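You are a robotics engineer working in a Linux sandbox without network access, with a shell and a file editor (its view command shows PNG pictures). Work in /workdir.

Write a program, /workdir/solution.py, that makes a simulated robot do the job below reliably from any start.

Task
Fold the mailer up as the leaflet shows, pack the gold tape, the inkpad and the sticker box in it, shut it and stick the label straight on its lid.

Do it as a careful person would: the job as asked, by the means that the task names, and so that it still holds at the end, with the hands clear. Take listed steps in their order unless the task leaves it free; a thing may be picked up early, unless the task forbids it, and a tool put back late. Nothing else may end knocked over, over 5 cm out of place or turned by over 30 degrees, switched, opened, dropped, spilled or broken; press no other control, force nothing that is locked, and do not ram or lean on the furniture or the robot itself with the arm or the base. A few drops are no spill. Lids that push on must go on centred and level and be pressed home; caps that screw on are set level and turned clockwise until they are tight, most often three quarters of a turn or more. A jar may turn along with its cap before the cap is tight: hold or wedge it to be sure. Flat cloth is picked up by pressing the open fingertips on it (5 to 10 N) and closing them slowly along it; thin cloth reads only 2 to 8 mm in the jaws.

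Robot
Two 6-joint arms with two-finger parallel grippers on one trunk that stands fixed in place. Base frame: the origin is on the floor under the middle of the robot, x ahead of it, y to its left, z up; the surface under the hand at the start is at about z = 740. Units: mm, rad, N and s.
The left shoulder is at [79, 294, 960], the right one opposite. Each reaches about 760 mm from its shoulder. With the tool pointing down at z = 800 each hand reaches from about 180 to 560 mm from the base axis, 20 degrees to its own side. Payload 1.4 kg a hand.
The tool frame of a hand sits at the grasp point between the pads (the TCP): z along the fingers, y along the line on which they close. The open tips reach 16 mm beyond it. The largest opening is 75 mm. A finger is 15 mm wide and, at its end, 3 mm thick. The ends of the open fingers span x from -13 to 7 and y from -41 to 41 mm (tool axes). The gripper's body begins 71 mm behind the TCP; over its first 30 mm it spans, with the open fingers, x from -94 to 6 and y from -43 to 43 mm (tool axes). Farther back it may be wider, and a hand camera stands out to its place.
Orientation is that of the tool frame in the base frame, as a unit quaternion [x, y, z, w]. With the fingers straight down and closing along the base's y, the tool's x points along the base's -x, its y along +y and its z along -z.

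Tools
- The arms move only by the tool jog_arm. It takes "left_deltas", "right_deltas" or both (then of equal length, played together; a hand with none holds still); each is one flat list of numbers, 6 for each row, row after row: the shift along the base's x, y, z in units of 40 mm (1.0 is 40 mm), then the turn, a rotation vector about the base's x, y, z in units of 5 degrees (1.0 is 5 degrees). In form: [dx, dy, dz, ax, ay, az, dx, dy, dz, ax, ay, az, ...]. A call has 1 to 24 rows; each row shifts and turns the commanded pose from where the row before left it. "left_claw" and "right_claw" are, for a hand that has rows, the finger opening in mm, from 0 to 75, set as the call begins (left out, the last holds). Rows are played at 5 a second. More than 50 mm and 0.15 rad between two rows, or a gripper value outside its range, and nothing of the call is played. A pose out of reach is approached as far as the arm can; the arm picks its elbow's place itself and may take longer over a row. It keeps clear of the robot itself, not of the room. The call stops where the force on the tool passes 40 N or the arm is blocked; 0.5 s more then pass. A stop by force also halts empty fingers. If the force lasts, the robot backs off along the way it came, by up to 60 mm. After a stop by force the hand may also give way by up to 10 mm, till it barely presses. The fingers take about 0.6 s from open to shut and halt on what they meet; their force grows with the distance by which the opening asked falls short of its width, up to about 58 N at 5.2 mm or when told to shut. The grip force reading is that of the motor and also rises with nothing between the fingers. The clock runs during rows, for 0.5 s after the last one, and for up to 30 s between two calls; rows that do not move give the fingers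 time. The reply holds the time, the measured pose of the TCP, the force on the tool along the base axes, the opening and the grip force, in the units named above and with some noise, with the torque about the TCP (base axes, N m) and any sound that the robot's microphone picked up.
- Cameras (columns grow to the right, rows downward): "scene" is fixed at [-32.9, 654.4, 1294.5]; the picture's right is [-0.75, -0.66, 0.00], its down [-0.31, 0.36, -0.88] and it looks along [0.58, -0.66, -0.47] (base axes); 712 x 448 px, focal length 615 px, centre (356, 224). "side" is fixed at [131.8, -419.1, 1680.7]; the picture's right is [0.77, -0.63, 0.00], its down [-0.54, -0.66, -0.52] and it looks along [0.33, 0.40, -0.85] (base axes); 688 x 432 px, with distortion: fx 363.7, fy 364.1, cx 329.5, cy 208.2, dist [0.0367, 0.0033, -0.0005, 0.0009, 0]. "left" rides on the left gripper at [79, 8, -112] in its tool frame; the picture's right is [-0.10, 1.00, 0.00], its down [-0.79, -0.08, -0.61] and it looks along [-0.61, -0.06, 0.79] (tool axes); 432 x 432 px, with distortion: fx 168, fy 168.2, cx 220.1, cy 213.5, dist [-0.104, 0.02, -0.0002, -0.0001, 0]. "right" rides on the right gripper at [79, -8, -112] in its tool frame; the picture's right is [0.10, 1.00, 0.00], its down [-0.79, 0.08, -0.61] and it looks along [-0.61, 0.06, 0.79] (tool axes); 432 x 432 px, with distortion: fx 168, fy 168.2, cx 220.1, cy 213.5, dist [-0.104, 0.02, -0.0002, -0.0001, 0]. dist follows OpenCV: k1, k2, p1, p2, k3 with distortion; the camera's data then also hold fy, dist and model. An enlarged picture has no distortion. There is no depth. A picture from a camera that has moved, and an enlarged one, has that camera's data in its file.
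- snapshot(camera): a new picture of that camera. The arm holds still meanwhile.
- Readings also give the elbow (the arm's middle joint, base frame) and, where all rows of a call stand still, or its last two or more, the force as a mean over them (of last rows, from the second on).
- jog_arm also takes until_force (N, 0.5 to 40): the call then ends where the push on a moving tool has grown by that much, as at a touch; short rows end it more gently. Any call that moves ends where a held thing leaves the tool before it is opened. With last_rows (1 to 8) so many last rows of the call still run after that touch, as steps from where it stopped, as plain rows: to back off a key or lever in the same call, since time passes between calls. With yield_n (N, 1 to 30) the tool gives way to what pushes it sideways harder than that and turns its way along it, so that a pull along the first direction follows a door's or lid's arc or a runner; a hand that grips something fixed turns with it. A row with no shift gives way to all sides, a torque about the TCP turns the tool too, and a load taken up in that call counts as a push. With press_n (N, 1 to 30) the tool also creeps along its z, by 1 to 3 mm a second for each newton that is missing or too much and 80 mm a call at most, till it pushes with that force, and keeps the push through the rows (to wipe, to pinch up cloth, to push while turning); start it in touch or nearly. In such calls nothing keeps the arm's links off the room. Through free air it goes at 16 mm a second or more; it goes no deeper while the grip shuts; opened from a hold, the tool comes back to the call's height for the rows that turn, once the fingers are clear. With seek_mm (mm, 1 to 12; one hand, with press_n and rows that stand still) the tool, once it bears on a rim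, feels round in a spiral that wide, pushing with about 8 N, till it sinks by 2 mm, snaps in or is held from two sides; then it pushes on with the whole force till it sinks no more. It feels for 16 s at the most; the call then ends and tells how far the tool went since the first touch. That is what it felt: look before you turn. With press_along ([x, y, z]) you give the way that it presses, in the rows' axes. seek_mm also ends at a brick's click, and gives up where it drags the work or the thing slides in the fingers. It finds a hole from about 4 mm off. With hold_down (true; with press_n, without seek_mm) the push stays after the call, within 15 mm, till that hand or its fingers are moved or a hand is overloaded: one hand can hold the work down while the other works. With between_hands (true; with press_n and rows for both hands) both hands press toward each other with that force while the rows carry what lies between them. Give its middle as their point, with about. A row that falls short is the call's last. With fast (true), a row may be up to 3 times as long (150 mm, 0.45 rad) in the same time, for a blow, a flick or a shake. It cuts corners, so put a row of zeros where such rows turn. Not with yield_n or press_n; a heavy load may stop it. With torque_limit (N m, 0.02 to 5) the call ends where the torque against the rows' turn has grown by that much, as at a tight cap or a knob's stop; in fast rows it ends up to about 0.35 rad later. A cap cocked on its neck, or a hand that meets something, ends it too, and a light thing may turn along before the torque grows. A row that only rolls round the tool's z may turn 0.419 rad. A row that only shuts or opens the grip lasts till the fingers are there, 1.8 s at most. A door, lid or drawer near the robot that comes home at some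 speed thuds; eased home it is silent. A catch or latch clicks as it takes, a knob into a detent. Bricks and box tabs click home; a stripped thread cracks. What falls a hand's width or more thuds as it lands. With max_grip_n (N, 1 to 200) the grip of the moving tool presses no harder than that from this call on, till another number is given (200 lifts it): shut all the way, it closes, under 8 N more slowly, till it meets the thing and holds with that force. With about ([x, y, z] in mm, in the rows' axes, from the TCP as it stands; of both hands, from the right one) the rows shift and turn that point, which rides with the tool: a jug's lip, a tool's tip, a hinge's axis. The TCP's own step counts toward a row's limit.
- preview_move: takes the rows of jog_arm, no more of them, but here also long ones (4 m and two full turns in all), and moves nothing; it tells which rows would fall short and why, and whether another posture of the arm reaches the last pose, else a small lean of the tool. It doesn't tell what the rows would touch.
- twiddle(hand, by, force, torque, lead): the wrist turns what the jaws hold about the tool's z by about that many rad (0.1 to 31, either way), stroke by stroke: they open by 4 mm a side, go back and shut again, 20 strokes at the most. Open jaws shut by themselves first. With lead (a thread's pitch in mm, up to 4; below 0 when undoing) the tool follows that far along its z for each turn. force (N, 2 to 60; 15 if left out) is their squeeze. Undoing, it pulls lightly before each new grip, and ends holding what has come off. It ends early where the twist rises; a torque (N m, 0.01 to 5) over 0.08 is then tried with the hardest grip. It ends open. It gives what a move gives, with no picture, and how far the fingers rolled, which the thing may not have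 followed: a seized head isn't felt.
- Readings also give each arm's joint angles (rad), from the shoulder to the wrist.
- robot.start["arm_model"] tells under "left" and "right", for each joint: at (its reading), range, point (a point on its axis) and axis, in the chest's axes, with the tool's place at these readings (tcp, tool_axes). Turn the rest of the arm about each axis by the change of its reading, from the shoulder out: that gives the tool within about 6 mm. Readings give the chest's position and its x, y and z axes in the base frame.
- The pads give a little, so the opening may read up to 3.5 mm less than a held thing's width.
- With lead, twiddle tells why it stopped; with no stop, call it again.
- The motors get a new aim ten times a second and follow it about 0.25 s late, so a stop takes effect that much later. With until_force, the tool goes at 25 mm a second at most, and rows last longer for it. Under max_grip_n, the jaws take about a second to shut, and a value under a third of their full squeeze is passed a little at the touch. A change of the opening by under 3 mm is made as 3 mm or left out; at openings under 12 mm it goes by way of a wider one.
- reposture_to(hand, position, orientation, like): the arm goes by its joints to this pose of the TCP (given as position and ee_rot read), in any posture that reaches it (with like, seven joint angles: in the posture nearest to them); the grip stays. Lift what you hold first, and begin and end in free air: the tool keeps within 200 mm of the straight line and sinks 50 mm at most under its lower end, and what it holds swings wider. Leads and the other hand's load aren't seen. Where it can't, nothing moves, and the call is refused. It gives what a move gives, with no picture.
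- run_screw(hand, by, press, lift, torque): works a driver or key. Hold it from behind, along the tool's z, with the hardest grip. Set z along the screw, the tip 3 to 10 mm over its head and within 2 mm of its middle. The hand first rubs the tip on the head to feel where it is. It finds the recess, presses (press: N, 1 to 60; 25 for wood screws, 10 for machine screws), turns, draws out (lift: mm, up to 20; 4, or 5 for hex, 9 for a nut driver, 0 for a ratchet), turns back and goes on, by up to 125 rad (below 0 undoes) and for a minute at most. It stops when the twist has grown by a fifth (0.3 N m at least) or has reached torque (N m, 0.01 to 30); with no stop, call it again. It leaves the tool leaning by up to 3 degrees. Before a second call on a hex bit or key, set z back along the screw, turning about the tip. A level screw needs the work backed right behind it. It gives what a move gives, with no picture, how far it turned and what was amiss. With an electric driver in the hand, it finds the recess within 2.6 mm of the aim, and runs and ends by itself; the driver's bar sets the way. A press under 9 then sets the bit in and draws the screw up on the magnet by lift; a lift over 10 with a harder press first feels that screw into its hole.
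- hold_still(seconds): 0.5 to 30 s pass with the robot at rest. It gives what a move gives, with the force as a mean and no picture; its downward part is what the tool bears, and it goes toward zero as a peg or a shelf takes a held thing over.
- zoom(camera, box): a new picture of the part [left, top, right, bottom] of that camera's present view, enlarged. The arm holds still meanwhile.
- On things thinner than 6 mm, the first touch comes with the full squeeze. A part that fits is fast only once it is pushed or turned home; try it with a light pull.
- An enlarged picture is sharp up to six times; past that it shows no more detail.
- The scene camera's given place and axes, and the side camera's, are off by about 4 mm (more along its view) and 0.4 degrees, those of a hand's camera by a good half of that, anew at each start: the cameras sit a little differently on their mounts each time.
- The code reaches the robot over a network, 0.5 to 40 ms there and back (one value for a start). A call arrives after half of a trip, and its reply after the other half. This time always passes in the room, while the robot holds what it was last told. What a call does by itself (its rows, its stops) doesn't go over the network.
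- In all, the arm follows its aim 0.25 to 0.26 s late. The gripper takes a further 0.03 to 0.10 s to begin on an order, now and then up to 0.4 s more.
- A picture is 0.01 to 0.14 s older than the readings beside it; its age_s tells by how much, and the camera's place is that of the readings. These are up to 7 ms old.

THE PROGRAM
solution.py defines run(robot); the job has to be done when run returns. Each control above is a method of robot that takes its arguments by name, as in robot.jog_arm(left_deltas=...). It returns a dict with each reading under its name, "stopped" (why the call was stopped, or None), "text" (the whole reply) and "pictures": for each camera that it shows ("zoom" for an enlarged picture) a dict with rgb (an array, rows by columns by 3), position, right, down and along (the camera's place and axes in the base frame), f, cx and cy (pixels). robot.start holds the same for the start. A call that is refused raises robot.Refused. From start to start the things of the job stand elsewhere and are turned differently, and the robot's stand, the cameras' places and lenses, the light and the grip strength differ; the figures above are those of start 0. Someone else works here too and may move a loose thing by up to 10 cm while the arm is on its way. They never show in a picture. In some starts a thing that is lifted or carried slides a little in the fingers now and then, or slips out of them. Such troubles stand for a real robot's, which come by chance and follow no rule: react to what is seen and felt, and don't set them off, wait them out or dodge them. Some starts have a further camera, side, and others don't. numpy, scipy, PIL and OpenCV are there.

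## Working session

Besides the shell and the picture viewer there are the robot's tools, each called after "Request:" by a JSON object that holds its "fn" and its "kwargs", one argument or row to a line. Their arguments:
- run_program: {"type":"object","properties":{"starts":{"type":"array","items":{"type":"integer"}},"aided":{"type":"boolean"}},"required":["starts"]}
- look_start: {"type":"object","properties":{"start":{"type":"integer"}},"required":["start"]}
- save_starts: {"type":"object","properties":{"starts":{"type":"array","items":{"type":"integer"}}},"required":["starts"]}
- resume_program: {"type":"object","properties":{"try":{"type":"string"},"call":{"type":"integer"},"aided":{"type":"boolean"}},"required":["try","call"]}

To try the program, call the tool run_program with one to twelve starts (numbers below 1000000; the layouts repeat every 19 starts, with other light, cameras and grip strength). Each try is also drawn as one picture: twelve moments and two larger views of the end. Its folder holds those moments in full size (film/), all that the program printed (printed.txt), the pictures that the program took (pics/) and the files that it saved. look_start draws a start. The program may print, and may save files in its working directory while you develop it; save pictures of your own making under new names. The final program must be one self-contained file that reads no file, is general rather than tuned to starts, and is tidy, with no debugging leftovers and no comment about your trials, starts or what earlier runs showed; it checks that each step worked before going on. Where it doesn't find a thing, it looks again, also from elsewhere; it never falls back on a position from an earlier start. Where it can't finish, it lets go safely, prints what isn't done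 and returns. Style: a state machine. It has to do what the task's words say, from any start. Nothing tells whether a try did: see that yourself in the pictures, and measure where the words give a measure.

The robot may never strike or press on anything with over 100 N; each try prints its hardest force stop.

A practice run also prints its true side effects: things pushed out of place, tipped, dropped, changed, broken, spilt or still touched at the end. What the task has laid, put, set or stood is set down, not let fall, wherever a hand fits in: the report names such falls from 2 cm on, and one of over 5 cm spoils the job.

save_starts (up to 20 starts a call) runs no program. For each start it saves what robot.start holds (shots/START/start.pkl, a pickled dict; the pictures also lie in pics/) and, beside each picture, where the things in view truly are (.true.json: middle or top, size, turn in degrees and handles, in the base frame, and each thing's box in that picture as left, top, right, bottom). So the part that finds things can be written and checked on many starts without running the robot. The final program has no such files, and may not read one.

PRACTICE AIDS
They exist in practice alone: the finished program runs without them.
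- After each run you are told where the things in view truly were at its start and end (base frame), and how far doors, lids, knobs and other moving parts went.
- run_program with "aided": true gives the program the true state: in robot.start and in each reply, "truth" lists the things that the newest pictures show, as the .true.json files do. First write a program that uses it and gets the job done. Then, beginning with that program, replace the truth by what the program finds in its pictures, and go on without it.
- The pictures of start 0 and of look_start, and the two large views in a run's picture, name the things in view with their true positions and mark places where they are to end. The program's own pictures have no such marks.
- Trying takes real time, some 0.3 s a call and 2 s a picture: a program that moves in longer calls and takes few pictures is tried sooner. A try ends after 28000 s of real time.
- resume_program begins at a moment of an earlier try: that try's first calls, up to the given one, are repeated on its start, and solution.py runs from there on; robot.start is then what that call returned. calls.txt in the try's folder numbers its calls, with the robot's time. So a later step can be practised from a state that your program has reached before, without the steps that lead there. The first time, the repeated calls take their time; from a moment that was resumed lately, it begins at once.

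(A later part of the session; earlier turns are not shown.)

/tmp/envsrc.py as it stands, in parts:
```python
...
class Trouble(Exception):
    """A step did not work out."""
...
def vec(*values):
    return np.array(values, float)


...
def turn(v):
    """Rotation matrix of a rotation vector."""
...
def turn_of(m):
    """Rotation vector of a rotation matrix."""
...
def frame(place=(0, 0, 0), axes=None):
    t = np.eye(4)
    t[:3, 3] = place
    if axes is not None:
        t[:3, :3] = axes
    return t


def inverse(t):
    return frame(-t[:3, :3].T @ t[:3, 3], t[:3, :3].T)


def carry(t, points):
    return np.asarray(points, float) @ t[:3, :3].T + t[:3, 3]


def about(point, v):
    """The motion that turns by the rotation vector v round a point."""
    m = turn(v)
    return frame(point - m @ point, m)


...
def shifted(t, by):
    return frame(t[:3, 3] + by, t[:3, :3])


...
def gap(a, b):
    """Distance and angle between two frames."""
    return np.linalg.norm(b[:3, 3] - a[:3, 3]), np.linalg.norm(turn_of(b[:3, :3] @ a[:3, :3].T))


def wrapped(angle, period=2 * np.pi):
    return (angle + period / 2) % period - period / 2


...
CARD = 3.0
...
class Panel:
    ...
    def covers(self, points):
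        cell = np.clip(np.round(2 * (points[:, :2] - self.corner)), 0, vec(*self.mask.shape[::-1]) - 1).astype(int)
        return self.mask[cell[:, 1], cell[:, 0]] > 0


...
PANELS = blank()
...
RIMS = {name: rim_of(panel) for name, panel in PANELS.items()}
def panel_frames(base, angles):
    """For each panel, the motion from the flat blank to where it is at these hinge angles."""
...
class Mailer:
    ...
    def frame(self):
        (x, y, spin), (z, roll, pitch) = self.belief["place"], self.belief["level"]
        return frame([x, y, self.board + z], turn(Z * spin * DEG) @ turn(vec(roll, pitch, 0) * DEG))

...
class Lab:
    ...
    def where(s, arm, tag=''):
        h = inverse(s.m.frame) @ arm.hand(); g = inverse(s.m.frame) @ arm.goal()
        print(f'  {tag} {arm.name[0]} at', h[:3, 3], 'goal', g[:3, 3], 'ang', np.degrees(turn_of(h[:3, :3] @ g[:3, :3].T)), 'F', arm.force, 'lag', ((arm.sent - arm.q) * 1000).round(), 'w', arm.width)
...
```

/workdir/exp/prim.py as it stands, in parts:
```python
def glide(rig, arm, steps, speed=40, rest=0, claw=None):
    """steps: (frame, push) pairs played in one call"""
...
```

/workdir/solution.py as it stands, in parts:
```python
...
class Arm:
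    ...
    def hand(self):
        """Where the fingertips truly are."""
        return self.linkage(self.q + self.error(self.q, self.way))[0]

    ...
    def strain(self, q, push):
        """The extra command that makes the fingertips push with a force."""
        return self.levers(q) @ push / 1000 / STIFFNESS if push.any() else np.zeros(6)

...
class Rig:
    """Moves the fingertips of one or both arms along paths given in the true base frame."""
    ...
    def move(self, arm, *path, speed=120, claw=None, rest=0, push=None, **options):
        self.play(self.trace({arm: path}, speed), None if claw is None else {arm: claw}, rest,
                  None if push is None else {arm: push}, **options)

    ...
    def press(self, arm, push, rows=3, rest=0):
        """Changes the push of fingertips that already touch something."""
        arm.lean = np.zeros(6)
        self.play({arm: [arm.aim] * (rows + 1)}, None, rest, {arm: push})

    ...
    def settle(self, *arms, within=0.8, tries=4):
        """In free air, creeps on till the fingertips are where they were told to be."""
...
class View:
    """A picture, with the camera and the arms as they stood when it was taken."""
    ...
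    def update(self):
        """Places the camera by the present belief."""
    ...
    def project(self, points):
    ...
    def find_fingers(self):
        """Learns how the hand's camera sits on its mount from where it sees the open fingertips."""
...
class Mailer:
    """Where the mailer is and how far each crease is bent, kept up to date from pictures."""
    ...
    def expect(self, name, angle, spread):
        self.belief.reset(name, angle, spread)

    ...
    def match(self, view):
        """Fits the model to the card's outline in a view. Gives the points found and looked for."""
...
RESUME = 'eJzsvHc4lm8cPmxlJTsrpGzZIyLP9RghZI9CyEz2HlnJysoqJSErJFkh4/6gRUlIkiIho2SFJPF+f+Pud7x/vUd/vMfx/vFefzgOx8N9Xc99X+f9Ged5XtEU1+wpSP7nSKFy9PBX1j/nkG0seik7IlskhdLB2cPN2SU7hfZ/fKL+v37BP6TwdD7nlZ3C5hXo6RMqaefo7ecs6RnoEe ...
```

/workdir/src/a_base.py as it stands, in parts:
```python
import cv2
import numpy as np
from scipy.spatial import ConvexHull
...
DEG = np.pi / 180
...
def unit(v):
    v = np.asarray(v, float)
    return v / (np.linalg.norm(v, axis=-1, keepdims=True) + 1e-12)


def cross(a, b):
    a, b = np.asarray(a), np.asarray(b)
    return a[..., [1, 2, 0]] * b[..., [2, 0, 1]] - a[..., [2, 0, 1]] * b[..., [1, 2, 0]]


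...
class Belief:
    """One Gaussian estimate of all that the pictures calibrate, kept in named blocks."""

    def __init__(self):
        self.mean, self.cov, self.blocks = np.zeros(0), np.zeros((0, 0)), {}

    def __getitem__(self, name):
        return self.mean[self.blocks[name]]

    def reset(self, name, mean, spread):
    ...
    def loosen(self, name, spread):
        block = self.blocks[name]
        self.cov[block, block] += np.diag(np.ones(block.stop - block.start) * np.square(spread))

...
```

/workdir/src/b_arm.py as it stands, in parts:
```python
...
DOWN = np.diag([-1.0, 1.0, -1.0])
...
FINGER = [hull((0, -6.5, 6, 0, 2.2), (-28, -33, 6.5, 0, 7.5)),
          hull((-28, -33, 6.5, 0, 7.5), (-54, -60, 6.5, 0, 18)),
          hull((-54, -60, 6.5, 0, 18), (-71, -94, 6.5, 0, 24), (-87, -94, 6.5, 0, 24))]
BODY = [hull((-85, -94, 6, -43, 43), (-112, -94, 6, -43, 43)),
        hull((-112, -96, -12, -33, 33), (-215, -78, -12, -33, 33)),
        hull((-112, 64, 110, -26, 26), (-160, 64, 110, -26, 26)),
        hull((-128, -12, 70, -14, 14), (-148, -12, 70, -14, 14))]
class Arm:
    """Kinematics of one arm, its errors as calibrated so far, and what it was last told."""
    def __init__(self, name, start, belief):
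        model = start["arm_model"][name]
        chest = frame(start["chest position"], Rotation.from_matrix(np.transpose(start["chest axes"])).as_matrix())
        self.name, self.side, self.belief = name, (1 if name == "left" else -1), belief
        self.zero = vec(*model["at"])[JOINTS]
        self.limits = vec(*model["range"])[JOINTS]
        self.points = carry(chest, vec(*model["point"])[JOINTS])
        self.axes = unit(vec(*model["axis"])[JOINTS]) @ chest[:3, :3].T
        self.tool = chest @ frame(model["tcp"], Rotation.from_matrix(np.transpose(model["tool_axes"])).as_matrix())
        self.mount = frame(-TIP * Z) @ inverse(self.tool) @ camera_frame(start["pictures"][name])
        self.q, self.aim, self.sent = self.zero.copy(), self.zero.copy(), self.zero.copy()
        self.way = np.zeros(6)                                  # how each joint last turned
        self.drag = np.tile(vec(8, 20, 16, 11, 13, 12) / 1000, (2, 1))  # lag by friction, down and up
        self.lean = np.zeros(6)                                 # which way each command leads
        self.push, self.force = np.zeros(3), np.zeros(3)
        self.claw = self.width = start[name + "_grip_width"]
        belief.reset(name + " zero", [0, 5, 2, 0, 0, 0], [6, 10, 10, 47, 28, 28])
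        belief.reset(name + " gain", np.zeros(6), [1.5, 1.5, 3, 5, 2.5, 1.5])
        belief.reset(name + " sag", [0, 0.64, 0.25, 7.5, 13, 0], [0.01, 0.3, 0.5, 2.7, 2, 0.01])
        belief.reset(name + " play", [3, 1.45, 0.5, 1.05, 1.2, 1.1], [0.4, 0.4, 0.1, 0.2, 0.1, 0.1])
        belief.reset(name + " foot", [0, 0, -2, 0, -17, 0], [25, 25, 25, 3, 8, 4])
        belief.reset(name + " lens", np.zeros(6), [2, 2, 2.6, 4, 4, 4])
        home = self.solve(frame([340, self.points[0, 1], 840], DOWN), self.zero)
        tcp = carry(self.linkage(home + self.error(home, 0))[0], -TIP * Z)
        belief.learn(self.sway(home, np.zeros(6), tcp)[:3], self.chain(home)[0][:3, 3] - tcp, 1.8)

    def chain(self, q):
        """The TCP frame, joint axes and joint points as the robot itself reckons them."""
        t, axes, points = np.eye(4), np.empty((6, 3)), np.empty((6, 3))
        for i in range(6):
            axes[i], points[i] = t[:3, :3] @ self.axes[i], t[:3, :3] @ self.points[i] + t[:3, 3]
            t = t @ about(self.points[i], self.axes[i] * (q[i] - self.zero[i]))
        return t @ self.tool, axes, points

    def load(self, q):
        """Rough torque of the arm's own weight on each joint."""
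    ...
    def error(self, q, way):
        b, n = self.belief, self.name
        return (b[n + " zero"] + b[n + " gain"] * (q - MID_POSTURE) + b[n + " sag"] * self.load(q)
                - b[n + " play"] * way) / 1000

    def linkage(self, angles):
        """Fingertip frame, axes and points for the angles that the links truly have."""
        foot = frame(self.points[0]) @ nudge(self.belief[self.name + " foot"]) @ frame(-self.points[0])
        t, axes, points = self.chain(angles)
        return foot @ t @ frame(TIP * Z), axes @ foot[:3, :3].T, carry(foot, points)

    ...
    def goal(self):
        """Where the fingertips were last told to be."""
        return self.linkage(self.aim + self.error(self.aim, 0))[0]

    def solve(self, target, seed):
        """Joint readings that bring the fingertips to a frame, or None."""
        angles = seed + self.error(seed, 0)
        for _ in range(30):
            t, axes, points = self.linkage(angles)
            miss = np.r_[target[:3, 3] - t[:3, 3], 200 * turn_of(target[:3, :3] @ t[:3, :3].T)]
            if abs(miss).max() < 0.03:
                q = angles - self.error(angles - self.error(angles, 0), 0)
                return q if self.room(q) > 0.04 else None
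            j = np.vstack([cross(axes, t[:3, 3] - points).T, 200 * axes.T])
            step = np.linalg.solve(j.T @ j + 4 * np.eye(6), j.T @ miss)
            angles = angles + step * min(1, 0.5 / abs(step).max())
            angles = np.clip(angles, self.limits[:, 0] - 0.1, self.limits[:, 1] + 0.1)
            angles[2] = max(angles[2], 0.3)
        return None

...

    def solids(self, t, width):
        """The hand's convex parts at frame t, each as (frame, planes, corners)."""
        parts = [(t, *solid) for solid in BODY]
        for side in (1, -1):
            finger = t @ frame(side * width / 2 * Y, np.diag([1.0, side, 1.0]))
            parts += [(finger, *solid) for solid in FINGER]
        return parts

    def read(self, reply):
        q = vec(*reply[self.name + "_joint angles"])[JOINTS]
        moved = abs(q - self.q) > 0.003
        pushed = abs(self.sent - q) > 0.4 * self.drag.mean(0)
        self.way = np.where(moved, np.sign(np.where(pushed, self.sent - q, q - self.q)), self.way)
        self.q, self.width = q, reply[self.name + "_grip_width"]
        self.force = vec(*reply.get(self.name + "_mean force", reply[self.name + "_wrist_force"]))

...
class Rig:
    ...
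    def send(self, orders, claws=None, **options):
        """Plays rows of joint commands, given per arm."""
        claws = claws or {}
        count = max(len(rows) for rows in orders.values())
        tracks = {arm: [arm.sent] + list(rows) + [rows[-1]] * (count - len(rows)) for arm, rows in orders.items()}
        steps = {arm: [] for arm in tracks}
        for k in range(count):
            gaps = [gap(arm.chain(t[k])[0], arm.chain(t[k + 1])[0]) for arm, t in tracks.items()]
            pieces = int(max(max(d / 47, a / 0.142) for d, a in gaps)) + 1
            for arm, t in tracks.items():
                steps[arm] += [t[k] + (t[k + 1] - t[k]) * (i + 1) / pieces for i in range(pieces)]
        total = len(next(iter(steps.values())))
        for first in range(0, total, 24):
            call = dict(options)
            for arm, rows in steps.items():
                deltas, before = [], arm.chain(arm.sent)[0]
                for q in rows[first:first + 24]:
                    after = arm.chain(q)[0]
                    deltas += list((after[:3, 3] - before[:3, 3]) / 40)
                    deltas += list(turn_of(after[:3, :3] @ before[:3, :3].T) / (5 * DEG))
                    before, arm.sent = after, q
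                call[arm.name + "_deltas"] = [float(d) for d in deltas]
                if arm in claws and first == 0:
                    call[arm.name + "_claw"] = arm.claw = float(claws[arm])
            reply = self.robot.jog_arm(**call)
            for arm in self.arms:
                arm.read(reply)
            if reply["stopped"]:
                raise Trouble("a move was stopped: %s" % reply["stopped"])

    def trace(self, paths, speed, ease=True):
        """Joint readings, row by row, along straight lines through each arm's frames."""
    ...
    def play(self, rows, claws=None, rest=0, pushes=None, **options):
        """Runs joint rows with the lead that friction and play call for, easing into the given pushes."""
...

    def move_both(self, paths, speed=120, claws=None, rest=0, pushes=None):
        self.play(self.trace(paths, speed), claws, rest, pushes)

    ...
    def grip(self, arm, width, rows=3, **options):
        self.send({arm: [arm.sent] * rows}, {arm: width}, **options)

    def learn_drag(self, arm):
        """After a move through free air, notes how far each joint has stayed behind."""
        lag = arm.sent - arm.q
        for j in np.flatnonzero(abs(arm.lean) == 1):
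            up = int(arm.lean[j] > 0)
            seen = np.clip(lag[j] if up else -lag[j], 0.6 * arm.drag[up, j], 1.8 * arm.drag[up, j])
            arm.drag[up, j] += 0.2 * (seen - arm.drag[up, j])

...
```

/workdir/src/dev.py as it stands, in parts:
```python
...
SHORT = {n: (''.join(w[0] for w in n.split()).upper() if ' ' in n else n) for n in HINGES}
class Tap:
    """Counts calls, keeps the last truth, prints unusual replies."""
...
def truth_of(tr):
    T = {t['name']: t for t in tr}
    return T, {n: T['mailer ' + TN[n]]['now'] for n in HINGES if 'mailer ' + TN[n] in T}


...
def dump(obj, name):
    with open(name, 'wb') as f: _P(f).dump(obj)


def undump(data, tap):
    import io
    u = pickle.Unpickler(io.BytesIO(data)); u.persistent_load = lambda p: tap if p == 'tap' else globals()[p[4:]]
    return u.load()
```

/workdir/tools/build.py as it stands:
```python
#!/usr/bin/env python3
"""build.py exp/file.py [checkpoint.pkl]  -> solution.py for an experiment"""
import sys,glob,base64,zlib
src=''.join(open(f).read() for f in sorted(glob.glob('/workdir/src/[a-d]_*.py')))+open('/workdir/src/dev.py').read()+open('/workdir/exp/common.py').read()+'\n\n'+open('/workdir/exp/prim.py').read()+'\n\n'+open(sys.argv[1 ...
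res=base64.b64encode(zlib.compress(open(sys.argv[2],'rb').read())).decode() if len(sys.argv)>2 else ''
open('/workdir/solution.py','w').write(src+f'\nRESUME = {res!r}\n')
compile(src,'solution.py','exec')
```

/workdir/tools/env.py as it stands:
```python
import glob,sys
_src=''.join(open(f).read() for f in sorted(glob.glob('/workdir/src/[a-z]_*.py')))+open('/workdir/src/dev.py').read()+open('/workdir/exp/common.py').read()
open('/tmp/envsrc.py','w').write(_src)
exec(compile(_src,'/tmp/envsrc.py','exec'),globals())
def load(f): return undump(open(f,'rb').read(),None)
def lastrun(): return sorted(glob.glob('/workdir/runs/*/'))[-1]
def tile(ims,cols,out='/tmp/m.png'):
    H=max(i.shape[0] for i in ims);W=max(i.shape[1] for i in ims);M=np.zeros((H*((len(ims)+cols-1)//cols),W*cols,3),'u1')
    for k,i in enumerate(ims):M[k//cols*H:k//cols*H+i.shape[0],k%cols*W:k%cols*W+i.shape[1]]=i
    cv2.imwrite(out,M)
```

```bash
cd /workdir; python3 - <<'E'
import re
s=open('src/b_arm.py').read()
s=s.replace('''            if reply["stopped"]:
                raise Trouble("a move was stopped: %s" % reply["stopped"])
''','''            if reply["stopped"] or "out of reach" in reply["text"]:
                for arm in steps:
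                    arm.sent, arm.aim, arm.push, arm.lean = arm.q.copy(), arm.q.copy(), np.zeros(3), np.zeros(6)
                    arm.adrift = not reply["stopped"]
                raise Trouble("a move was stopped: %s" % (reply["stopped"] or "out of reach"))
''')
s=s.replace('''        self.claw = self.width = start[name + "_grip_width"]
''','''        self.claw = self.width = start[name + "_grip_width"]
        self.adrift = False                                     # the robot's own aim is not known exactly
''')
s=s.replace('''    def move_both(''','''    def glide(self, arm, steps, speed=50, claw=None, rest=0):
        """Goes through pairs of a frame and the push to exert there, without a halt."""
        rows, pushes, start = [arm.aim], [arm.push], arm.aim
        for target, push in steps:
            part = self.trace({arm: [target]}, speed, False)[arm][1:]
            pushes += list(np.linspace(pushes[-1], push, len(part) + 1)[1:])
            rows += part
            arm.aim = rows[-1]
        arm.aim = start
        self.play({arm: rows}, None if claw is None else {arm: claw}, rest, {arm: np.array(pushes)})

    def move_both(''')
open('src/b_arm.py','w').write(s)
E
cat > src/e_room.py <<'E'


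# ---------------------------------------------------------------- room to move in

def lattice(*spans):
    """All points of a grid, each axis given as (from, to, count)."""
    return np.stack(np.meshgrid(*[np.linspace(*span) for span in spans]), -1).reshape(-1, len(spans))


def skin(corners, pitch):
    """Points all over a solid that is made of stacked rectangles."""
    points = []
    for a, b in zip(corners.reshape(-1, 4, 3), corners.reshape(-1, 4, 3)[1:]):
        for level in np.linspace(a, b, int(abs(b - a).max() / pitch) + 2):
            for i, j in ((0, 1), (1, 3), (3, 2), (2, 0)):
                points += list(np.linspace(level[i], level[j], int(abs(level[j] - level[i]).max() / pitch) + 1, False))
    return vec(*points)


def cloud_of(name):
    low, high = PANELS[name].outline.min(0), PANELS[name].outline.max(0)
    grid = lattice(*[(a, b, int((b - a) / 8) + 2) for a, b in zip(low, high)], (CARD / 2, CARD / 2, 1))
    corners = np.c_[PANELS[name].outline, np.full(len(PANELS[name].outline), CARD / 2)]
    return np.vstack([RIMS[name][0], corners, grid[PANELS[name].covers(grid)]])


SKINS = [skin(corners, pitch) for (_, corners), pitch in zip(BODY + 2 * FINGER, [22] * 4 + [7, 12, 18] * 2)]
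CLOUDS = {name: cloud_of(name) for name in PANELS}
FINGERTIPS = (4, 7)


class Shape:
    """The space that an arm takes up in one posture."""

    def __init__(self, arm, q, width):
        self.hand, _, joints = arm.linkage(q + arm.error(q, 0))
        self.solids = arm.solids(self.hand, width)
        self.skin = np.vstack([carry(t, points) for (t, _, _), points in zip(self.solids, SKINS)])
        self.stem = self.skin[carry(inverse(self.hand), self.skin)[:, 2] < -20]
        wrist = carry(self.hand, [-44, 0, -200])
        self.balls = np.vstack([np.linspace(joints[2], joints[3], 7), (joints[3] + wrist) / 2])

    def distance(self, points, skip=()):
        """About how far the nearest of some points is from the arm; below zero inside it."""
        least = np.linalg.norm(points[::4, None] - self.balls, axis=2).min() - 45
        local = carry(inverse(self.hand), points)
        points = points[(abs(local - [10, 0, -105]) < [150, 110, 155]).all(1)]
        for k, (t, planes, _) in enumerate(self.solids):
            if k not in skip and len(points):
                planes = planes @ inverse(t)
                least = min(least, (planes[:, :3] @ points.T + planes[:, 3:]).max(0).min())
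        return min(least, 45)


class Block:
    """A box that the arms keep away from."""

    def __init__(self, place, size, margin):
        self.frame, self.half, self.margin = place, vec(*size) / 2, margin

    def distances(self, points):
        beyond = abs(carry(inverse(self.frame), points)) - self.half
        return np.linalg.norm(np.maximum(beyond, 0), axis=-1) + np.minimum(beyond.max(-1), 0)


class Room:
    """Tells how much room a posture leaves, and finds clear ways."""

    def __init__(self, rig, mailer):
        self.rig, self.mailer, self.random = rig, mailer, np.random.default_rng(0)
        self.blocks = {"trunk": Block(frame([-60, 0, 435]), (400, 1000, 870), 10)}
        for arm in rig.arms:
            self.blocks[arm.name + " shoulder"] = Block(frame(arm.points[0]), (90, 90, 120), 10)

    def card(self, angles=None):
        frames = panel_frames(self.mailer.frame, {**self.mailer.angles(), **(angles or {})})
        return {name: carry(frames[name], CLOUDS[name]) for name in PANELS}

    def gaps(self, shape, card, touch=(), other=None):
        """The room to spare toward each thing. The fingertips may meet the things named in touch."""
        gaps = {}
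        for name, block in self.blocks.items():
            points = shape.stem if name in touch else shape.skin
            gaps[name] = min(block.distances(points).min(), block.distances(shape.balls[2:]).min() - 40) - block.margin
        spared = [points for name, points in card.items() if name not in touch]
        touched = [points for name, points in card.items() if name in touch]
        if spared:
            gaps["card"] = shape.distance(np.vstack(spared)) - 4
        if touched:
            gaps["work"] = shape.distance(np.vstack(touched), range(4, 10)) - 4
        if other:
            gaps["other arm"] = min(shape.distance(other.skin), other.distance(shape.skin)) - 12
        return gaps

    def other(self, arm):
        other = self.rig.other(arm)
        return Shape(other, other.aim, other.claw)

    def spare(self, arm, keys, touch=(), other=None, floor=-np.inf):
        """The least room along key poses, each (frame, opening, card); gives up below a floor."""
        q, least = None, np.inf
        for target, width, card in keys:
            q = arm.solve(target, q)
            if q is None:
                return -np.inf
            least = min(least, 100 * (arm.room(q) - 0.14), *self.gaps(Shape(arm, q, width), card, touch, other).values())
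            if least <= floor:
                break
        return least

    def way(self, arm, q, width, extra=0):
        """Postures along a clear way from the arm's last aim to another one."""
        card, other = self.card(), self.other(arm)

        def room_at(posture):
            return min(self.gaps(Shape(arm, posture, width), card, (), other).values())

        def line(a, b):
            hands = [arm.chain(a + (b - a) * share)[0] for share in (0, 0.5, 1)]
            distance, angle = np.add(gap(*hands[:2]), gap(*hands[1:]))
            return list(np.linspace(a, b, int(distance / 16 + angle / 0.16) + 2)[1:])

        need = min(room_at(arm.aim) - 1, room_at(q) - 1, 8 + extra)
        ends = arm.goal(), arm.linkage(q + arm.error(q, 0))[0]
        for attempt in range(120):
            stops, reach = [], min(25 * attempt, 200)
            scatter = self.random.uniform(-1, 1, 3) * np.clip(8 * (attempt - 4), 0, 120)
            for end, seed in zip(ends, (arm.aim, q)) if attempt else ():
                spin = self.random.uniform(-1, 1, 3) * np.clip(0.02 * (attempt - 20), 0, 0.4)
                stops.append(arm.solve(shifted(end @ frame(-reach / 2 * Z, turn(spin)), reach / 2 * Z + scatter), seed))
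            if any(stop is None or room_at(stop) < need for stop in stops):
                continue
            stops = [arm.aim, *stops, q]
            if all(room_at(posture) >= need for a, b in zip(stops, stops[1:]) for posture in line(a, b)):
                return stops
        raise Trouble("the %s hand has no clear way" % arm.name)

    def travel(self, arm, target, claw=None, speed=220, extra=0):
        """Brings the fingertips through free air to a frame."""
        q = arm.solve(target)
        if q is None:
            raise Trouble("the %s hand cannot reach %s" % (arm.name, target[:3, 3].round()))
        stops, rows = self.way(arm, q, max(arm.width, claw or 0), extra), [arm.aim]
        for a, b in zip(stops, stops[1:]):
            distance, angle = gap(arm.chain(a)[0], arm.chain(b)[0])
            rows += list(np.linspace(a, b, int(max(5 * distance, 1600 * angle, 1200 * abs(b - a).max()) / speed) + 2)[1:])
        rows[-1:-1] = [q + share * (rows[-2] - q) for share in (0.4, 0.12)]
        self.rig.play({arm: rows}, None if claw is None else {arm: claw}, 1, {arm: np.zeros(3)})
        self.rig.learn_drag(arm)
E
python3 - <<'E'
s=open('/workdir/src/b_arm.py').read()
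s=s.replace('''    def solve(self, target, seed):
        """Joint readings that bring the fingertips to a frame, or None."""
        angles = seed + self.error(seed, 0)
        for _ in range(30):''','''    def solve(self, target, seed=None):
        """Joint readings that bring the fingertips to a frame, or None."""
        if seed is None:
            wrist = carry(target, [-44, 0, -185]) - self.points[0]
            swing = -np.arctan2(wrist[1], wrist[0])
            seed = vec(swing, 0.6, 1.4, 0.8, 1.57, wrapped(turn_of(target[:3, :3] @ DOWN)[2] + swing))
        angles = seed + self.error(seed, 0)
        for _ in range(14):''')
open('/workdir/src/b_arm.py','w').write(s)
for f in ('build','env'):
    s=open(f'/workdir/tools/{f}.py').read().replace('[a-d]_','[a-z]_'); open(f'/workdir/tools/{f}.py','w').write(s)
E
python3 - <<'E'
exec(open('/workdir/tools/env.py').read())
s,out,out2=load('/workdir/runs/025_start3/probe.pkl');L=s.L
t=time.time();print(sum(L.solve(L.linkage(q+L.error(q,0))[0]) is None for q,_ in out+out2),(time.time()-t)/570*1000)
room=Room(s.rig,s.m);c=room.card();o=room.other(L);t=time.time()
G=[room.gaps(Shape(L,q,0),c,(),o) for q,_ in out2];print((time.time()-t)/250*1000,len(o.skin),sum(map(len,c.values())))
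print(sorted(round(g['other arm']) for g,(q,t) in zip(G,out2) if 'other' in t)[-8:])
G=[room.gaps(Shape(L,q,0),{}) for q,_ in out]
print(sorted(round(min(g.values())) for g,(q,t) in zip(G,out) if 'body' in t)[-8:])
E
```

```text
0 1.6841386493883637
1.5440340042114258 602 3402
[-13, -11, -10, -8, -8, 0, 1, 10]
[-8, -6, -6, -4, -3, -2, 0, 3]
```

```bash
cd /workdir; python3 - <<'E'
s=open('src/e_room.py').read()
a=s.index('    def gaps(');b=s.index('    def way(')
s=s[:a]+'''    def gaps(self, shape, card, touch=(), others=()):
        """The room to spare toward each thing. The fingers may meet the things named in touch."""
        gaps = {}
        for name, block in self.blocks.items():
            points = shape.stem if name in touch else shape.skin
            gaps[name] = min(block.distances(points).min(), block.distances(shape.balls[2:]).min() - 40) - block.margin
        spared = [points for name, points in card.items() if name not in touch]
        touched = [points for name, points in card.items() if name in touch]
        if spared:
            gaps["card"] = shape.distance(np.vstack(spared))
        if touched:
            gaps["work"] = shape.distance(np.vstack(touched), FINGERTIPS)
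        if others:
            gaps["other arm"] = min(min(shape.distance(o.skin), o.distance(shape.skin)) for o in others) - 12
        return gaps

    def other(self, arm):
        other = self.rig.other(arm)
        return [Shape(other, other.aim, other.claw)] + [Shape(other, other.sent, other.claw)] * int(other.push.any())

    def spare(self, arm, keys, touch=(), others=(), floor=-np.inf):
        """The least room along some key poses, and the arm's shapes there. Gives up below a floor."""
        q, least, shapes = None, np.inf, []
        for key in keys:
            q = arm.solve(key.frame, q)
            if q is None:
                return -np.inf, []
            shapes.append(Shape(arm, q, key.width))
            pushed = q + arm.strain(q, key.push)
            gaps = self.gaps(shapes[-1], self.card(key.angles), touch, others)
            gaps["joints"] = 100 * (min(arm.room(q), arm.room(pushed) + 0.06) - 0.1)
            if min(gaps.values()) < least: self.tight = min(gaps, key=gaps.get), len(shapes)  #DEV
            least = min(least, *gaps.values())
            if least <= floor:
                break
            if np.linalg.norm(key.push) > 3:
                shapes.append(Shape(arm, pushed, key.width))
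        return least, shapes

    def choose(self, arm, keys_for, options, touch=(), others=(), enough=8):
        """Of options in the order of their cost, the one that best combines low cost with room."""
        best, choice = -16, None
        for cost, option in options:
            if enough - cost <= best:
                break
            keys = keys_for(*option)
            room, shapes = self.spare(arm, keys, touch, others, best + cost)
            if min(room, enough) - cost > best and room > -6:
                best, choice = min(room, enough) - cost, Plan(arm, keys, shapes, room - cost)
                said = option, room, self.tight  #DEV
        if choice is None:
            raise Trouble("the %s hand has no room for this" % arm.name)
        log("plan", arm.name[0], said[0], "room %.0f" % said[1], *said[2])  #DEV
        return choice

'''+s[b:]
s=s.replace('''        frames = panel_frames(self.mailer.frame, {**self.mailer.angles(), **(angles or {})})
        return {name: carry(frames[name], CLOUDS[name]) for name in PANELS}
''','''        """Points all over each panel, with some creases at other angles than now."""
        angles = {**self.mailer.angles(), **(angles or {})}
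        return card_cloud(self.mailer.frame.tobytes(), tuple(angles.items()))
''')
s=s.replace('''FINGERTIPS = (4, 7)
''','''FINGERTIPS = (4, 5, 7, 8)
Key = namedtuple("Key", "frame width push angles", defaults=(np.zeros(3), None))
Plan = namedtuple("Plan", "arm keys shapes merit")


@lru_cache(64)
def card_cloud(base, angles):
    frames = panel_frames(np.frombuffer(base).reshape(4, 4), dict(angles))
    return {name: carry(frames[name], CLOUDS[name]) for name in PANELS}


def around(*spans):
    """Options and their costs, cheapest first. Each span is (liked value, step, steps down, steps up)."""
    counts = lattice(*[(-down, up, down + up + 1) for _, _, down, up in spans])
    costs = 0.35 * (abs(counts) ** 1.4).sum(1)
    liked, steps = vec(*spans).T[:2]
    return [(costs[k], liked + steps * counts[k]) for k in np.argsort(costs, kind="stable")]
''')
open('src/e_room.py','w').write(s)
s=open('src/a_base.py').read()
s=s.replace('import cv2\n','from collections import namedtuple\nfrom functools import lru_cache\n\nimport cv2\n',1)
open('src/a_base.py','w').write(s)
s=open('src/dev.py').read()
s+='''

def log(*a):
    print(*[np.array2string(x, precision=1, separator=',').replace(' ', '').replace('.,', ',').replace('.]', ']') if isinstance(x, np.ndarray) else x for x in a])
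'''
open('src/dev.py','w').write(s)
E
cat > src/f_skill.py <<'E'


# ---------------------------------------------------------------- handling the card

FLAT_ON_BOARD = ("board", "floor", "back", "left outer", "right outer")
LIMIT = 140                     # degrees to which a crease can be bent


def pointing(yaw=0, lean=(0, 0)):
    """Tool axes: straight down, turned by yaw, then leant so that the wrist goes toward x and y. In degrees."""
    return turn(vec(-lean[1], lean[0], 0) * DEG) @ turn(Z * yaw * DEG) @ DOWN


class Hands:
    """The ways in which the hands hold, lift and bend the card."""

    def __init__(self, robot):
        self.robot, self.belief = robot, Belief()
        self.rig = Rig(robot, self.belief)
        self.left, self.right = self.rig.arms
        self.mailer = Mailer(self.belief, 752.0)
        self.room = Room(self.rig, self.mailer)

    def pose(self, arm, point, yaw=0, back=0, out=0, tip=(0, 0, 0)):
        """The hand frame that puts a spot of the fingers at a point of the mailer's frame.

        All is given as for the left hand and mirrored for the right one."""
        flip = vec(1, arm.side, 1)
        return self.mailer.frame @ frame(flip * point, pointing(arm.side * yaw, (-back, arm.side * out))) @ frame(-flip * tip)

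    def toward(self, arm, way):
        return self.mailer.frame[:3, :3] @ (vec(1, arm.side, 1) * way)

    def view(self, camera, box=None):
        reply = self.robot.snapshot(camera=camera) if box is None else self.robot.zoom(camera=camera, box=[float(b) for b in box])
        return View(self.rig, camera, next(iter(reply["pictures"].values())))

    def glance(self, arm, slid=1.0):
        """Updates the mailer from a picture by a hand's camera."""
        self.belief.loosen("place", [slid, slid, slid / 2])
        view = self.view(arm.name)
        seen = self.mailer.match(view)
        self.report(view, seen)  #DEV
        return seen

    def follow(self, plan, keys, speed=50, rest=0):
        self.rig.glide(plan.arm, [(key.frame, key.push) for key in keys], speed, keys[0].width, rest)
        self.W(plan.arm)  #DEV

    def reach(self, plan):
        self.room.travel(plan.arm, plan.keys[0].frame, plan.keys[0].width)

    def let_go(self, arm):
        if arm.push.any():
            self.rig.press(arm, np.zeros(3), rows=2)
            self.rig.move(arm, shifted(arm.goal() @ frame(-12 * Z), 8 * Z))

    def hold(self, work, spot, width, force, options):
        """Presses the card on the board with the hand that a piece of work leaves free."""
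        arm = self.rig.other(work.arm)

        def keys_for(yaw, back, out):
            t = self.pose(arm, vec(*spot, CARD), yaw, back, out)
            t = shifted(t, Z * (6 * abs(t[2, 0]) + width / 2 * abs(t[2, 1])))
            return [Key(shifted(t @ frame(-12 * Z), 14 * Z), width)] + [Key(t, width, -force * Z, work.keys[-1].angles)] + [
                Key(t, width, angles=key.angles) for key in work.keys[:-1:2]]

        self.let_go(arm)
        plan = self.room.choose(arm, keys_for, options, FLAT_ON_BOARD, work.shapes[::2])
        self.reach(plan)
        self.rig.move(arm, shifted(plan.keys[1].frame, 4 * Z), speed=80)
        self.rig.settle(arm, within=2.5, tries=2)
        self.rig.move(arm, shifted(plan.keys[1].frame, -1.5 * Z), speed=20)
        self.rig.press(arm, -force * Z)
        self.W(arm)  #DEV

    def plan_flick(self, arm, hinge, edge, outward, upto, squeeze, lift):
        """Raises a cut edge off the board with the pad of one finger, turning it round a crease."""
        outward, width = vec(*outward, 0), 30
        pivot = vec(*edge, 0) + outward * (outward @ (PANELS[hinge].pivot * [1, arm.side, 1] - vec(*edge, 0)))
        radius = np.linalg.norm(vec(*edge, 0) - pivot)

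        def keys_for(lean, tilt):
            back, out = (lean * outward + tilt * cross(outward, Z))[:2] * [-1, 1]

            def key(beyond, height, angle=0, push=np.zeros(3)):
                spoke = outward * np.cos(angle * DEG) + Z * np.sin(angle * DEG)
                t = self.pose(arm, pivot + (radius + beyond) * spoke + height * Z, -90 * abs(outward[0]), back, out)
                t = t @ frame(-np.sign(t[:3, 1] @ self.toward(arm, outward)) * width / 2 * Y)
                return Key(shifted(t, 6 * abs(t[2, 0]) * Z), width, self.toward(arm, push), {hinge: angle})

            keys = [key(7, 10), key(5, -3), key(-5, -3), key(-1, -3, 0, -squeeze * outward)]
            for a in np.linspace(2, upto, 6):
                spoke, tangent = (outward * np.cos(b * DEG) + Z * np.sin(b * DEG) for b in (a, a + 90))
                keys.append(key(0, 0, a, lift * (1 + a / 115) * tangent - squeeze * (1 - a / 170) * spoke))
            return keys + [key(12 + radius * (1 / np.cos(upto * DEG) - 1) / 2, 0, upto)._replace(angles={hinge: upto / 2})]

        touch = ("board", "front", arm.name + " inner")
        return self.room.choose(arm, keys_for, around((8, 4, 1, 1), (0, 8, 2, 2)), touch)

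    def flick(self, plan):
        arm, keys = plan.arm, plan.keys
        self.reach(plan)
        self.rig.settle(arm, within=1.5, tries=2)
        self.follow(plan, keys[1:2], 30, 1)
        self.follow(plan, keys[2:3], 30, 1)
        self.follow(plan, keys[3:-1], 40, 1)
        self.S("flicked", arm)  #DEV
        self.follow(plan, keys[-1:], 100, 1)

    def bend(self, plan, seconds=8):
        """Sweeps a panel over to the limit of its crease, holds it there, and eases it back."""
        arm, keys = plan.arm, plan.keys
        self.reach(plan)
        self.rig.settle(arm, within=1.5, tries=2)
        self.follow(plan, keys[1:], 70, 2)
        self.rig.press(arm, 1.3 * keys[-1].push + 1.5 * unit(keys[-1].push), rest=2)
        self.W(arm); self.S("bent", arm)  #DEV
        self.robot.hold_still(seconds=seconds)
E
cat > exp/common.py <<'E'


class Lab(Job if 'Job' in globals() else Hands):
    def truth(s):
        T, A = truth_of(s.robot.truth); m = T.get('mailer')
        return A, m and vec(*m['centre'], wrapped(m['yaw'] + 90, 360), m['tilt'])
    def S(s, tag, arm=None, sync=False, p=(0, 0, 40), rad=200):
        if arm and not isinstance(arm, str): s.view(arm.name)
        else:
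            cam = arm or 'side'; v = s.fixed[cam]; P = carry(s.mailer.frame, p); u = v.project(P); h = v.focal[0] * rad / np.linalg.norm(P - v.eye)
            s.view(cam, np.r_[np.maximum(u - [h, h * .63], 0), np.minimum(u + [h, h * .63], v.size)])
        A, m = s.truth()
        log('#%d' % s.robot.n, tag, ' '.join(f'{SHORT[n]}={a:.0f}' for n, a in A.items() if abs(a) > 2), m)
        if sync:
            for n, a in A.items(): s.mailer.expect(n, a, .5)
            if m is not None: s.belief.reset('place', m[[0, 1, 3]], .5)
        return A
    def report(s, view, seen):
        A, m = s.truth()
        log('#%d' % s.robot.n, 'saw', view.camera, seen, ' '.join(f'{SHORT[n]}={a:.0f}' + (f'({s.mailer.angle(n):.0f})' if abs(s.mailer.angle(n) - a) > 2.5 else '') for n, a in A.items() if abs(a) > 2 or abs(s.mailer.angle(n) - a) > 2.5), 'err', None if m is None else s.belief['place'] - m[[0, 1, 3]])
        rgb = view.rgb; view.rgb = rgb.astype('u1'); dump((view, s.mailer, s.robot.truth, getattr(s, 'prior', None)), f'v{s.robot.n}.pkl'); view.rgb = rgb
    def W(s, a):
        M = inverse(s.mailer.frame)
        log('    ', a.name[0], (M @ a.hand())[:3, 3], 'miss', M[:3, :3] @ (a.hand()[:3, 3] - a.goal()[:3, 3]), 'F', a.force.round(), 'w', a.width)
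    def mark(s, name):
        dump((s, s.robot.n), f'ck_{name}.pkl'); print('CHECKPOINT', name, s.robot.n, 't', s.robot.t)
    def setup(s):
        rig = s.rig
        s.fixed = {c: View(rig, c, s.robot.start['pictures'][c]) for c in ('scene', 'side') if c in s.robot.start['pictures']}
        for v in s.fixed.values(): v.rgb = None
        T, _ = truth_of(s.robot.truth); _, m = s.truth()
        s.belief.reset('place', m[[0, 1, 3]], .3)
        fr = lambda t: frame(t['centre'], turn(Z * (t['yaw'] + 90) * DEG))
        b = fr(T['blue project board']) if 'blue project board' in T else s.mailer.frame @ frame([73, 0, -6])
        s.room.blocks.update(board=Block(b, (370, 800, 12), 3), table=Block(b @ frame([150, 0, -26]), (700, 1600, 40), 3), leaflet=Block(b @ frame([300, 0, 120]), (100, 800, 260), 5),
                             feeder=Block(fr(T['label']) @ frame([55, 0, -38]), (118, 120, 75), 6), label=Block(fr(T['label']), (56, 85, 2), 6))
        for k, (x, y, z, yaw, back, out) in enumerate([(-40, 120, 90, -25, 0, 0), (20, 110, 90, -60, 0, 20), (-60, 120, 70, 10, 15, 15)]):
            rig.move_both({a: [s.pose(a, vec(x, y, z), yaw, back, out)] for a in rig.arms}, rest=3, speed=200)
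            for a in rig.arms:
                rig.learn_drag(a)
                if k < 1: s.view(a.name, [95, 110, 345, 300]).find_fingers()
                s.glance(a, 0.01)
        s.mark('cal')


def run(robot):
    tap = Tap(robot)
    if RESUME:
        lab, tap.n = undump(zlib.decompress(base64.b64decode(RESUME)), tap)
    else:
        lab = Lab(tap); lab.setup()
    try:
        experiment(lab, lab.rig, lab.left, lab.right)
    except Exception:
        print(traceback.format_exc().split("\n")[-2][:300], [(f.name, f.lineno) for f in traceback.extract_tb(__import__("sys").exc_info()[2])][1:])
E
: > exp/prim.py
cat > exp/e1.py <<'E'
def experiment(s, rig, L, R):
    p = s.plan_flick(L, 'back', (-102.3, 25), (-1, 0), 36, 5, 1.6)
    s.hold(p, (77, 15), 40, 18, around((-90, 10, 1, 1), (0, 5, 0, 2), (25, 8, 2, 2)))
    s.reach(p); s.glance(L)
    s.flick(s.plan_flick(L, 'back', (-102.3, 25), (-1, 0), 36, 5, 1.6)); s.S('rel', L)
    s.mailer.expect('back', 15, 6)
    p = s.plan_flick(L, 'front', (-102.3, 25), (-1, 0), 50, 9, 4.5)
    s.hold(p, (22, 5), 44, 24, around((-90, 10, 1, 1), (0, 5, 0, 0), (25, 8, 2, 2)))
    s.reach(p); s.glance(L, 3); s.mark('tilted')
    s.flick(s.plan_flick(L, 'front', (-102.3, 25), (-1, 0), 50, 9, 4.5))
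    s.mailer.expect('front', 18, 10); s.glance(L, 2); s.mark('flicked')
E
cat > tools/dry.py <<'E'
#!/usr/bin/env python3
"""kinematic dry run of solution.py: dry.py LAYOUT [x y]  (uses the checkpoint built in, if any)"""
import sys,pickle,glob,json,os,time,numpy as np
G={'__name__':'sol'};exec(compile(open('/workdir/solution.py').read(),'solution.py','exec'),G)
s=int(sys.argv[1])%19;st=pickle.load(open(f'/workdir/shots/{s}/start.pkl','rb'))
T={}
for f in glob.glob(f'/workdir/shots/{s}/pics/*.true.json'):
    d=json.load(open(f))
    for t in (d if isinstance(d,list) else d['things']): T[t['name']]=t
if len(sys.argv)>2: T['mailer']['centre'][:2]=map(float,sys.argv[2:4]);T['mailer']['yaw']=-90
st['truth']=[t for n,t in T.items() if not n.startswith('mailer ')]
class Fake:
    start=st;Refused=RuntimeError
    def snapshot(s,camera,box=None): return {'pictures':{camera:st['pictures'][camera]}}
    zoom=snapshot
    def hold_still(s,seconds): tm[0]+=seconds; return {"text":"time"}
tm=[0]
def send(self,orders,claws=None,**o):
    tm[0]+=max(map(len,orders.values()))*.2+.5
    for a,r in orders.items():
        a.sent=r[-1];a.q=a.aim.copy();a.force=np.zeros(3)
        if claws and a in claws:a.claw=claws[a];a.width=max(a.claw,2)
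G['Rig'].send=send;G['Mailer'].match=lambda *a,**k:(99,100);G['dump']=lambda *a:0
for n in('report','W','S','mark'): setattr(G['Lab'],n,lambda *a,**k:{})
G['View'].find_fingers=lambda s:True;G['DRY']=True
os.chdir('/tmp');t0=time.time()
G['run'](Fake());print('dry done',round(tm[0]),'s; cpu',round(time.time()-t0))
E
echo "DRY = False" >> src/dev.py
tools/build.py exp/e1.py && tools/dry.py 3
```

```text
plan l [8,0] room 6 table 4
plan r [-90,5,25] room -1 card 8
plan l [8,0] room 6 table 4
plan l [8,0] room 6 table 4
sol.Trouble: the right hand has no room for this [('experiment', 1230), ('hold', 1047), ('choose', 936)]
dry done 33 s; cpu 1
```

```bash
cd /workdir; python3 - <<'E'
s=open('src/e_room.py').read()
s=s.replace('''        if choice is None:
''','''        if choice is None:
            r = [(round(self.spare(arm, keys_for(*o), touch, others)[0], 0), self.tight, o.tolist()) for _, o in options[:150]]; log("no plan", r[0], max(r))  #DEV
''')
s=s.replace('''            if q is None:
                return -np.inf, []
''','''            if q is None:
                self.tight = "reach", number  #DEV
                return -np.inf, []
''')
s=s.replace("        for key in keys:\n            q = arm.solve(key.frame, q)","        number = -1  #DEV\n        for key in keys:\n            number += 1  #DEV\n            q = arm.solve(key.frame, q)").replace("key=gaps.get), len(shapes)","key=gaps.get), number")
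open('src/e_room.py','w').write(s)
s=open('src/f_skill.py').read()
s=s.replace("self.toward(arm, push), {hinge: angle})","self.toward(arm, push), {hinge: angle * (hinge != \"back\")})").replace("._replace(angles={hinge: upto / 2})","._replace(angles=None)")
open('src/f_skill.py','w').write(s)
E
tools/build.py exp/e1.py && tools/dry.py 3
```

```text
plan l [8,0] room 6 table 3
plan r [-90,5,25] room 5 card 6
plan l [8,0] room 6 table 3
plan l [8,0] room 6 table 3
no plan (np.float64(-25.0), ('other arm', 1), [-90.0, 0.0, 25.0]) (np.float64(-24.0), ('other arm', 6), [-80.0, 0.0, 41.0])
sol.Trouble: the right hand has no room for this [('experiment', 1234), ('hold', 1051), ('choose', 940)]
dry done 33 s; cpu 1
```

```bash
cd /workdir; cat > exp/an10.py <<'E'
exec(open('/workdir/tools/env.py').read())
st=pickle.load(open('/workdir/shots/3/start.pkl','rb'))
class F: start=st
s=Hands(F);L=s.left
for x,y in ((320,0),(380,0),(380,80),(380,-60),(430,0),(470,30)):
    s.belief.reset('place',[x,y,0],1);s.room.blocks['board']=Block(frame([x+73,y,746]),(370,800,12),3);s.mailer.expect('back',15,1)
    print(x,y)
    for phi in (-15,0,15,30,45):
        row=[]
        for th in (50,60,120,130,140,146):
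            t=s.mailer.frame@about(PANELS['front'].pivot,Y*(th-90)*DEG)@frame([-51.5,35,32],pointing(-90,(0,phi)))
            r,_=s.room.spare(L,[Key(t,3,angles={'front':th})],('front',));row.append('%4.0f %-7s'%(r,s.room.tight[0][:7]))
        print('  ',phi,*row)
E
python3 exp/an10.py
```

```text
320 0
   -15  -16 trunk     10 trunk   -inf reach   -inf reach   -inf reach   -inf reach  
   0  -12 trunk     10 trunk     12 joints  -inf reach   -inf reach   -inf reach  
   15  -19 trunk      0 trunk     18 card      14 joints  -inf reach   -inf reach  
   30  -20 trunk      0 trunk     15 card      13 card      12 card      -5 joints 
   45  -22 trunk      0 trunk      9 card       5 card      -1 board     -5 board  
380 0
   -15   16 work      16 work    -inf reach   -inf reach   -inf reach   -inf reach  
   0   19 board     23 board   -inf reach   -inf reach   -inf reach   -inf reach  
   15   18 board     22 board     16 joints  -inf reach   -inf reach   -inf reach  
   30   17 board     17 work      15 card      13 card    -inf reach   -inf reach  
   45    6 board      9 work       9 card       5 card      -1 board   -inf reach  
380 80
   -15   16 work      16 work    -inf reach   -inf reach   -inf reach   -inf reach  
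   0   19 board     23 board      5 joints  -inf reach   -inf reach   -inf reach  
   15   18 board     22 board     18 card    -inf reach   -inf reach   -inf reach  
   30    1 joints    14 joints    15 card      10 joints  -inf reach   -inf reach  
   45 -inf reach      5 joints     9 card       5 card      -3 joints  -inf reach  
380 -60
   -15   16 work      16 work    -inf reach   -inf reach   -inf reach   -inf reach  
   0   19 board     23 board   -inf reach   -inf reach   -inf reach   -inf reach  
   15   18 board     22 board      4 joints  -inf reach   -inf reach   -inf reach  
   30   17 board     17 work      15 card      12 joints  -inf reach   -inf reach  
   45    6 board      9 work       9 card       5 card      -1 board     -5 board  
430 0
   -15   16 work      16 work    -inf reach   -inf reach   -inf reach   -inf reach  
   0   19 board     23 board   -inf reach   -inf reach   -inf reach   -inf reach  
   15   18 board     22 board   -inf reach   -inf reach   -inf reach   -inf reach  
   30   17 board     17 work      15 card    -inf reach   -inf reach   -inf reach  
   45    6 board      9 work       9 card       5 card    -inf reach   -inf reach  
470 30
   -15   16 work      16 work    -inf reach   -inf reach   -inf reach   -inf reach  
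   0   19 board     23 board   -inf reach   -inf reach   -inf reach   -inf reach  
   15   18 board     22 board   -inf reach   -inf reach   -inf reach   -inf reach  
   30   17 board     17 work      -3 joints  -inf reach   -inf reach   -inf reach  
   45    6 board      9 work       9 card    -inf reach   -inf reach   -inf reach  
```

```bash
cd /workdir; python3 - <<'E'
s=open('src/f_skill.py').read()
a=s.index('    def bend(')
s=s[:a]+'''    def against(self, t, width, name, angles):
        """Shifts a hand frame till its fingers just touch the outer face of a panel."""
        panel = panel_frames(self.mailer.frame, {**self.mailer.angles(), **angles})[name]
        normal, points, shifts = panel[:3, 2], self.room.card(angles)[name], []
        for k, (part, planes, corners) in enumerate(Arm.solids(t, width)):
            if k in FINGERTIPS and (width < 10 or part[:3, 1] @ normal < 0):
                planes = planes @ inverse(part)
                rate = planes[:, :3] @ normal + 1e-9
                reach = (points @ planes[:, :3].T + planes[:, 3]) / rate
                leave = np.where(rate < 0, reach, np.inf).min(1)
                shifts += list(leave[leave > np.where(rate > 0, reach, -np.inf).max(1)] * -1 * 0 + 0)[:0]
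                enter = np.where(rate > 0, reach, -np.inf).max(1)
                shifts += list(enter[enter < leave])
                shifts += list(-carry(inverse(panel) @ part, corners[corners[:, 2] == 0])[:, 2])
        return shifted(t, min(shifts) * normal)

    def plan_bend(self, arm, hinge, name, spot, moment, width, stance, options, start=None, touch=()):
        """A sweep of the fingers that bends a crease to its limit, pushing at a spot of a panel's outer face."""
        start = self.mailer.angle(hinge) if start is None else start
        spot = vec(spot[0], arm.side * spot[1], 0)
        lever = np.linalg.norm(cross(PANELS[hinge].axis, spot - PANELS[hinge].pivot))

        def keys_for(*option):
            keys = []
            for angle in np.linspace(start, LIMIT, int((LIMIT - start) / 18) + 2):
                panel = panel_frames(self.mailer.frame, {**self.mailer.angles(), hinge: angle})[name]
                t = frame(carry(panel, spot), self.pose(arm, spot, *stance(angle / LIMIT, *option))[:3, :3])
                push = panel[:3, 2] * moment / lever * min(1, (angle - start) / 15)
                keys.append(Key(self.against(t, width, name, {hinge: angle}), width, push, {hinge: angle}))
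                if angle == start:
                    keys.insert(0, Key(shifted(keys[0].frame, -7 * panel[:3, 2]), width, angles={hinge: angle}))
            return keys

        return self.room.choose(arm, keys_for, options, (name, *touch))

    def bend(self, plan, hinge, seconds=8):
        """Sweeps a panel over, holds it there for the crease to take a set, and eases it back."""
        arm, keys = plan.arm, plan.keys
        self.follow(plan, keys[1:], 70, 2)
        self.rig.press(arm, 1.3 * keys[-1].push + 1.5 * unit(keys[-1].push), rest=2)
        self.W(arm); self.S("bent", arm)  #DEV
        self.robot.hold_still(seconds=seconds)
        back = [key._replace(push=key.push * np.clip((key.angles[hinge] - 85) / 60, 0, 1))
                for key in keys[::-1] if key.angles[hinge] > 52]
        self.follow(plan, back, 90)
        self.mailer.expect(hinge, 82, 5)
'''
s=s.replace('''                shifts += list(leave[leave > np.where(rate > 0, reach, -np.inf).max(1)] * -1 * 0 + 0)[:0]\n''','')
open('src/f_skill.py','w').write(s)
s=open('src/b_arm.py').read()
s=s.replace("    def solids(self, t, width):","    @staticmethod\n    def solids(t, width):")
open('src/b_arm.py','w').write(s)
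E
cat > exp/prim.py <<'E'
def wall_grip(s, arm, angle, phi=25, y=35, r=31, tilt=0, base=None):
    """hand frame that holds the front wall at an angle"""
    M = s.mailer.frame
    return (M if base is None else base) @ about(PANELS['back'].pivot, tilt * DEG * Y) @ about(PANELS['front'].pivot, (angle - 90) * DEG * Y) @ inverse(M) @ s.pose(arm, vec(-51.5, y, 1.5 + r), -90, 0, phi)

def front(s, rig, L, R):
    args = (L, 'back', (-102.3, 30), (-1, 0), 45, 5, 1.6)
    p = s.plan_flick(*args)
    s.hold(p, (77, 15), 40, 18, around((-90, 10, 1, 1), (0, 5, 0, 2), (25, 8, 2, 2)))
    s.reach(p); s.glance(L)
    s.flick(s.plan_flick(*args)); s.S('rel', L); s.mark('tilted')
    g = wall_grip(s, L, 53, tilt=7)
    rig.move(L, g @ frame(-30 * Z), claw=54); rig.move(L, g, speed=60); s.W(L); s.S('astride', L)
    rig.grip(L, 0, 4); s.W(L); s.S('grip', L)
    s.let_go(R); rig.move(R, s.pose(R, vec(30, 130, 110), -90, 0, 25))
    rig.move(L, *[wall_grip(s, L, a, tilt=t) for a, t in ((65, 3), (80, 0), (95, -1), (112, -1))], speed=70, push=-3 * Z, rest=1); s.W(L); s.S('crank', L); s.S('crank')
    s.mark('gripped')
E
cat > exp/e1.py <<'E'
def experiment(s, rig, L, R):
    front(s, rig, L, R)
E
tools/build.py exp/e1.py && tools/dry.py 3
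```

```text
plan l [8,0] room 6 table 3
plan r [-80,0,33] room 4 card 1
plan l [8,0] room 6 table 3
dry done 42 s; cpu 1
```

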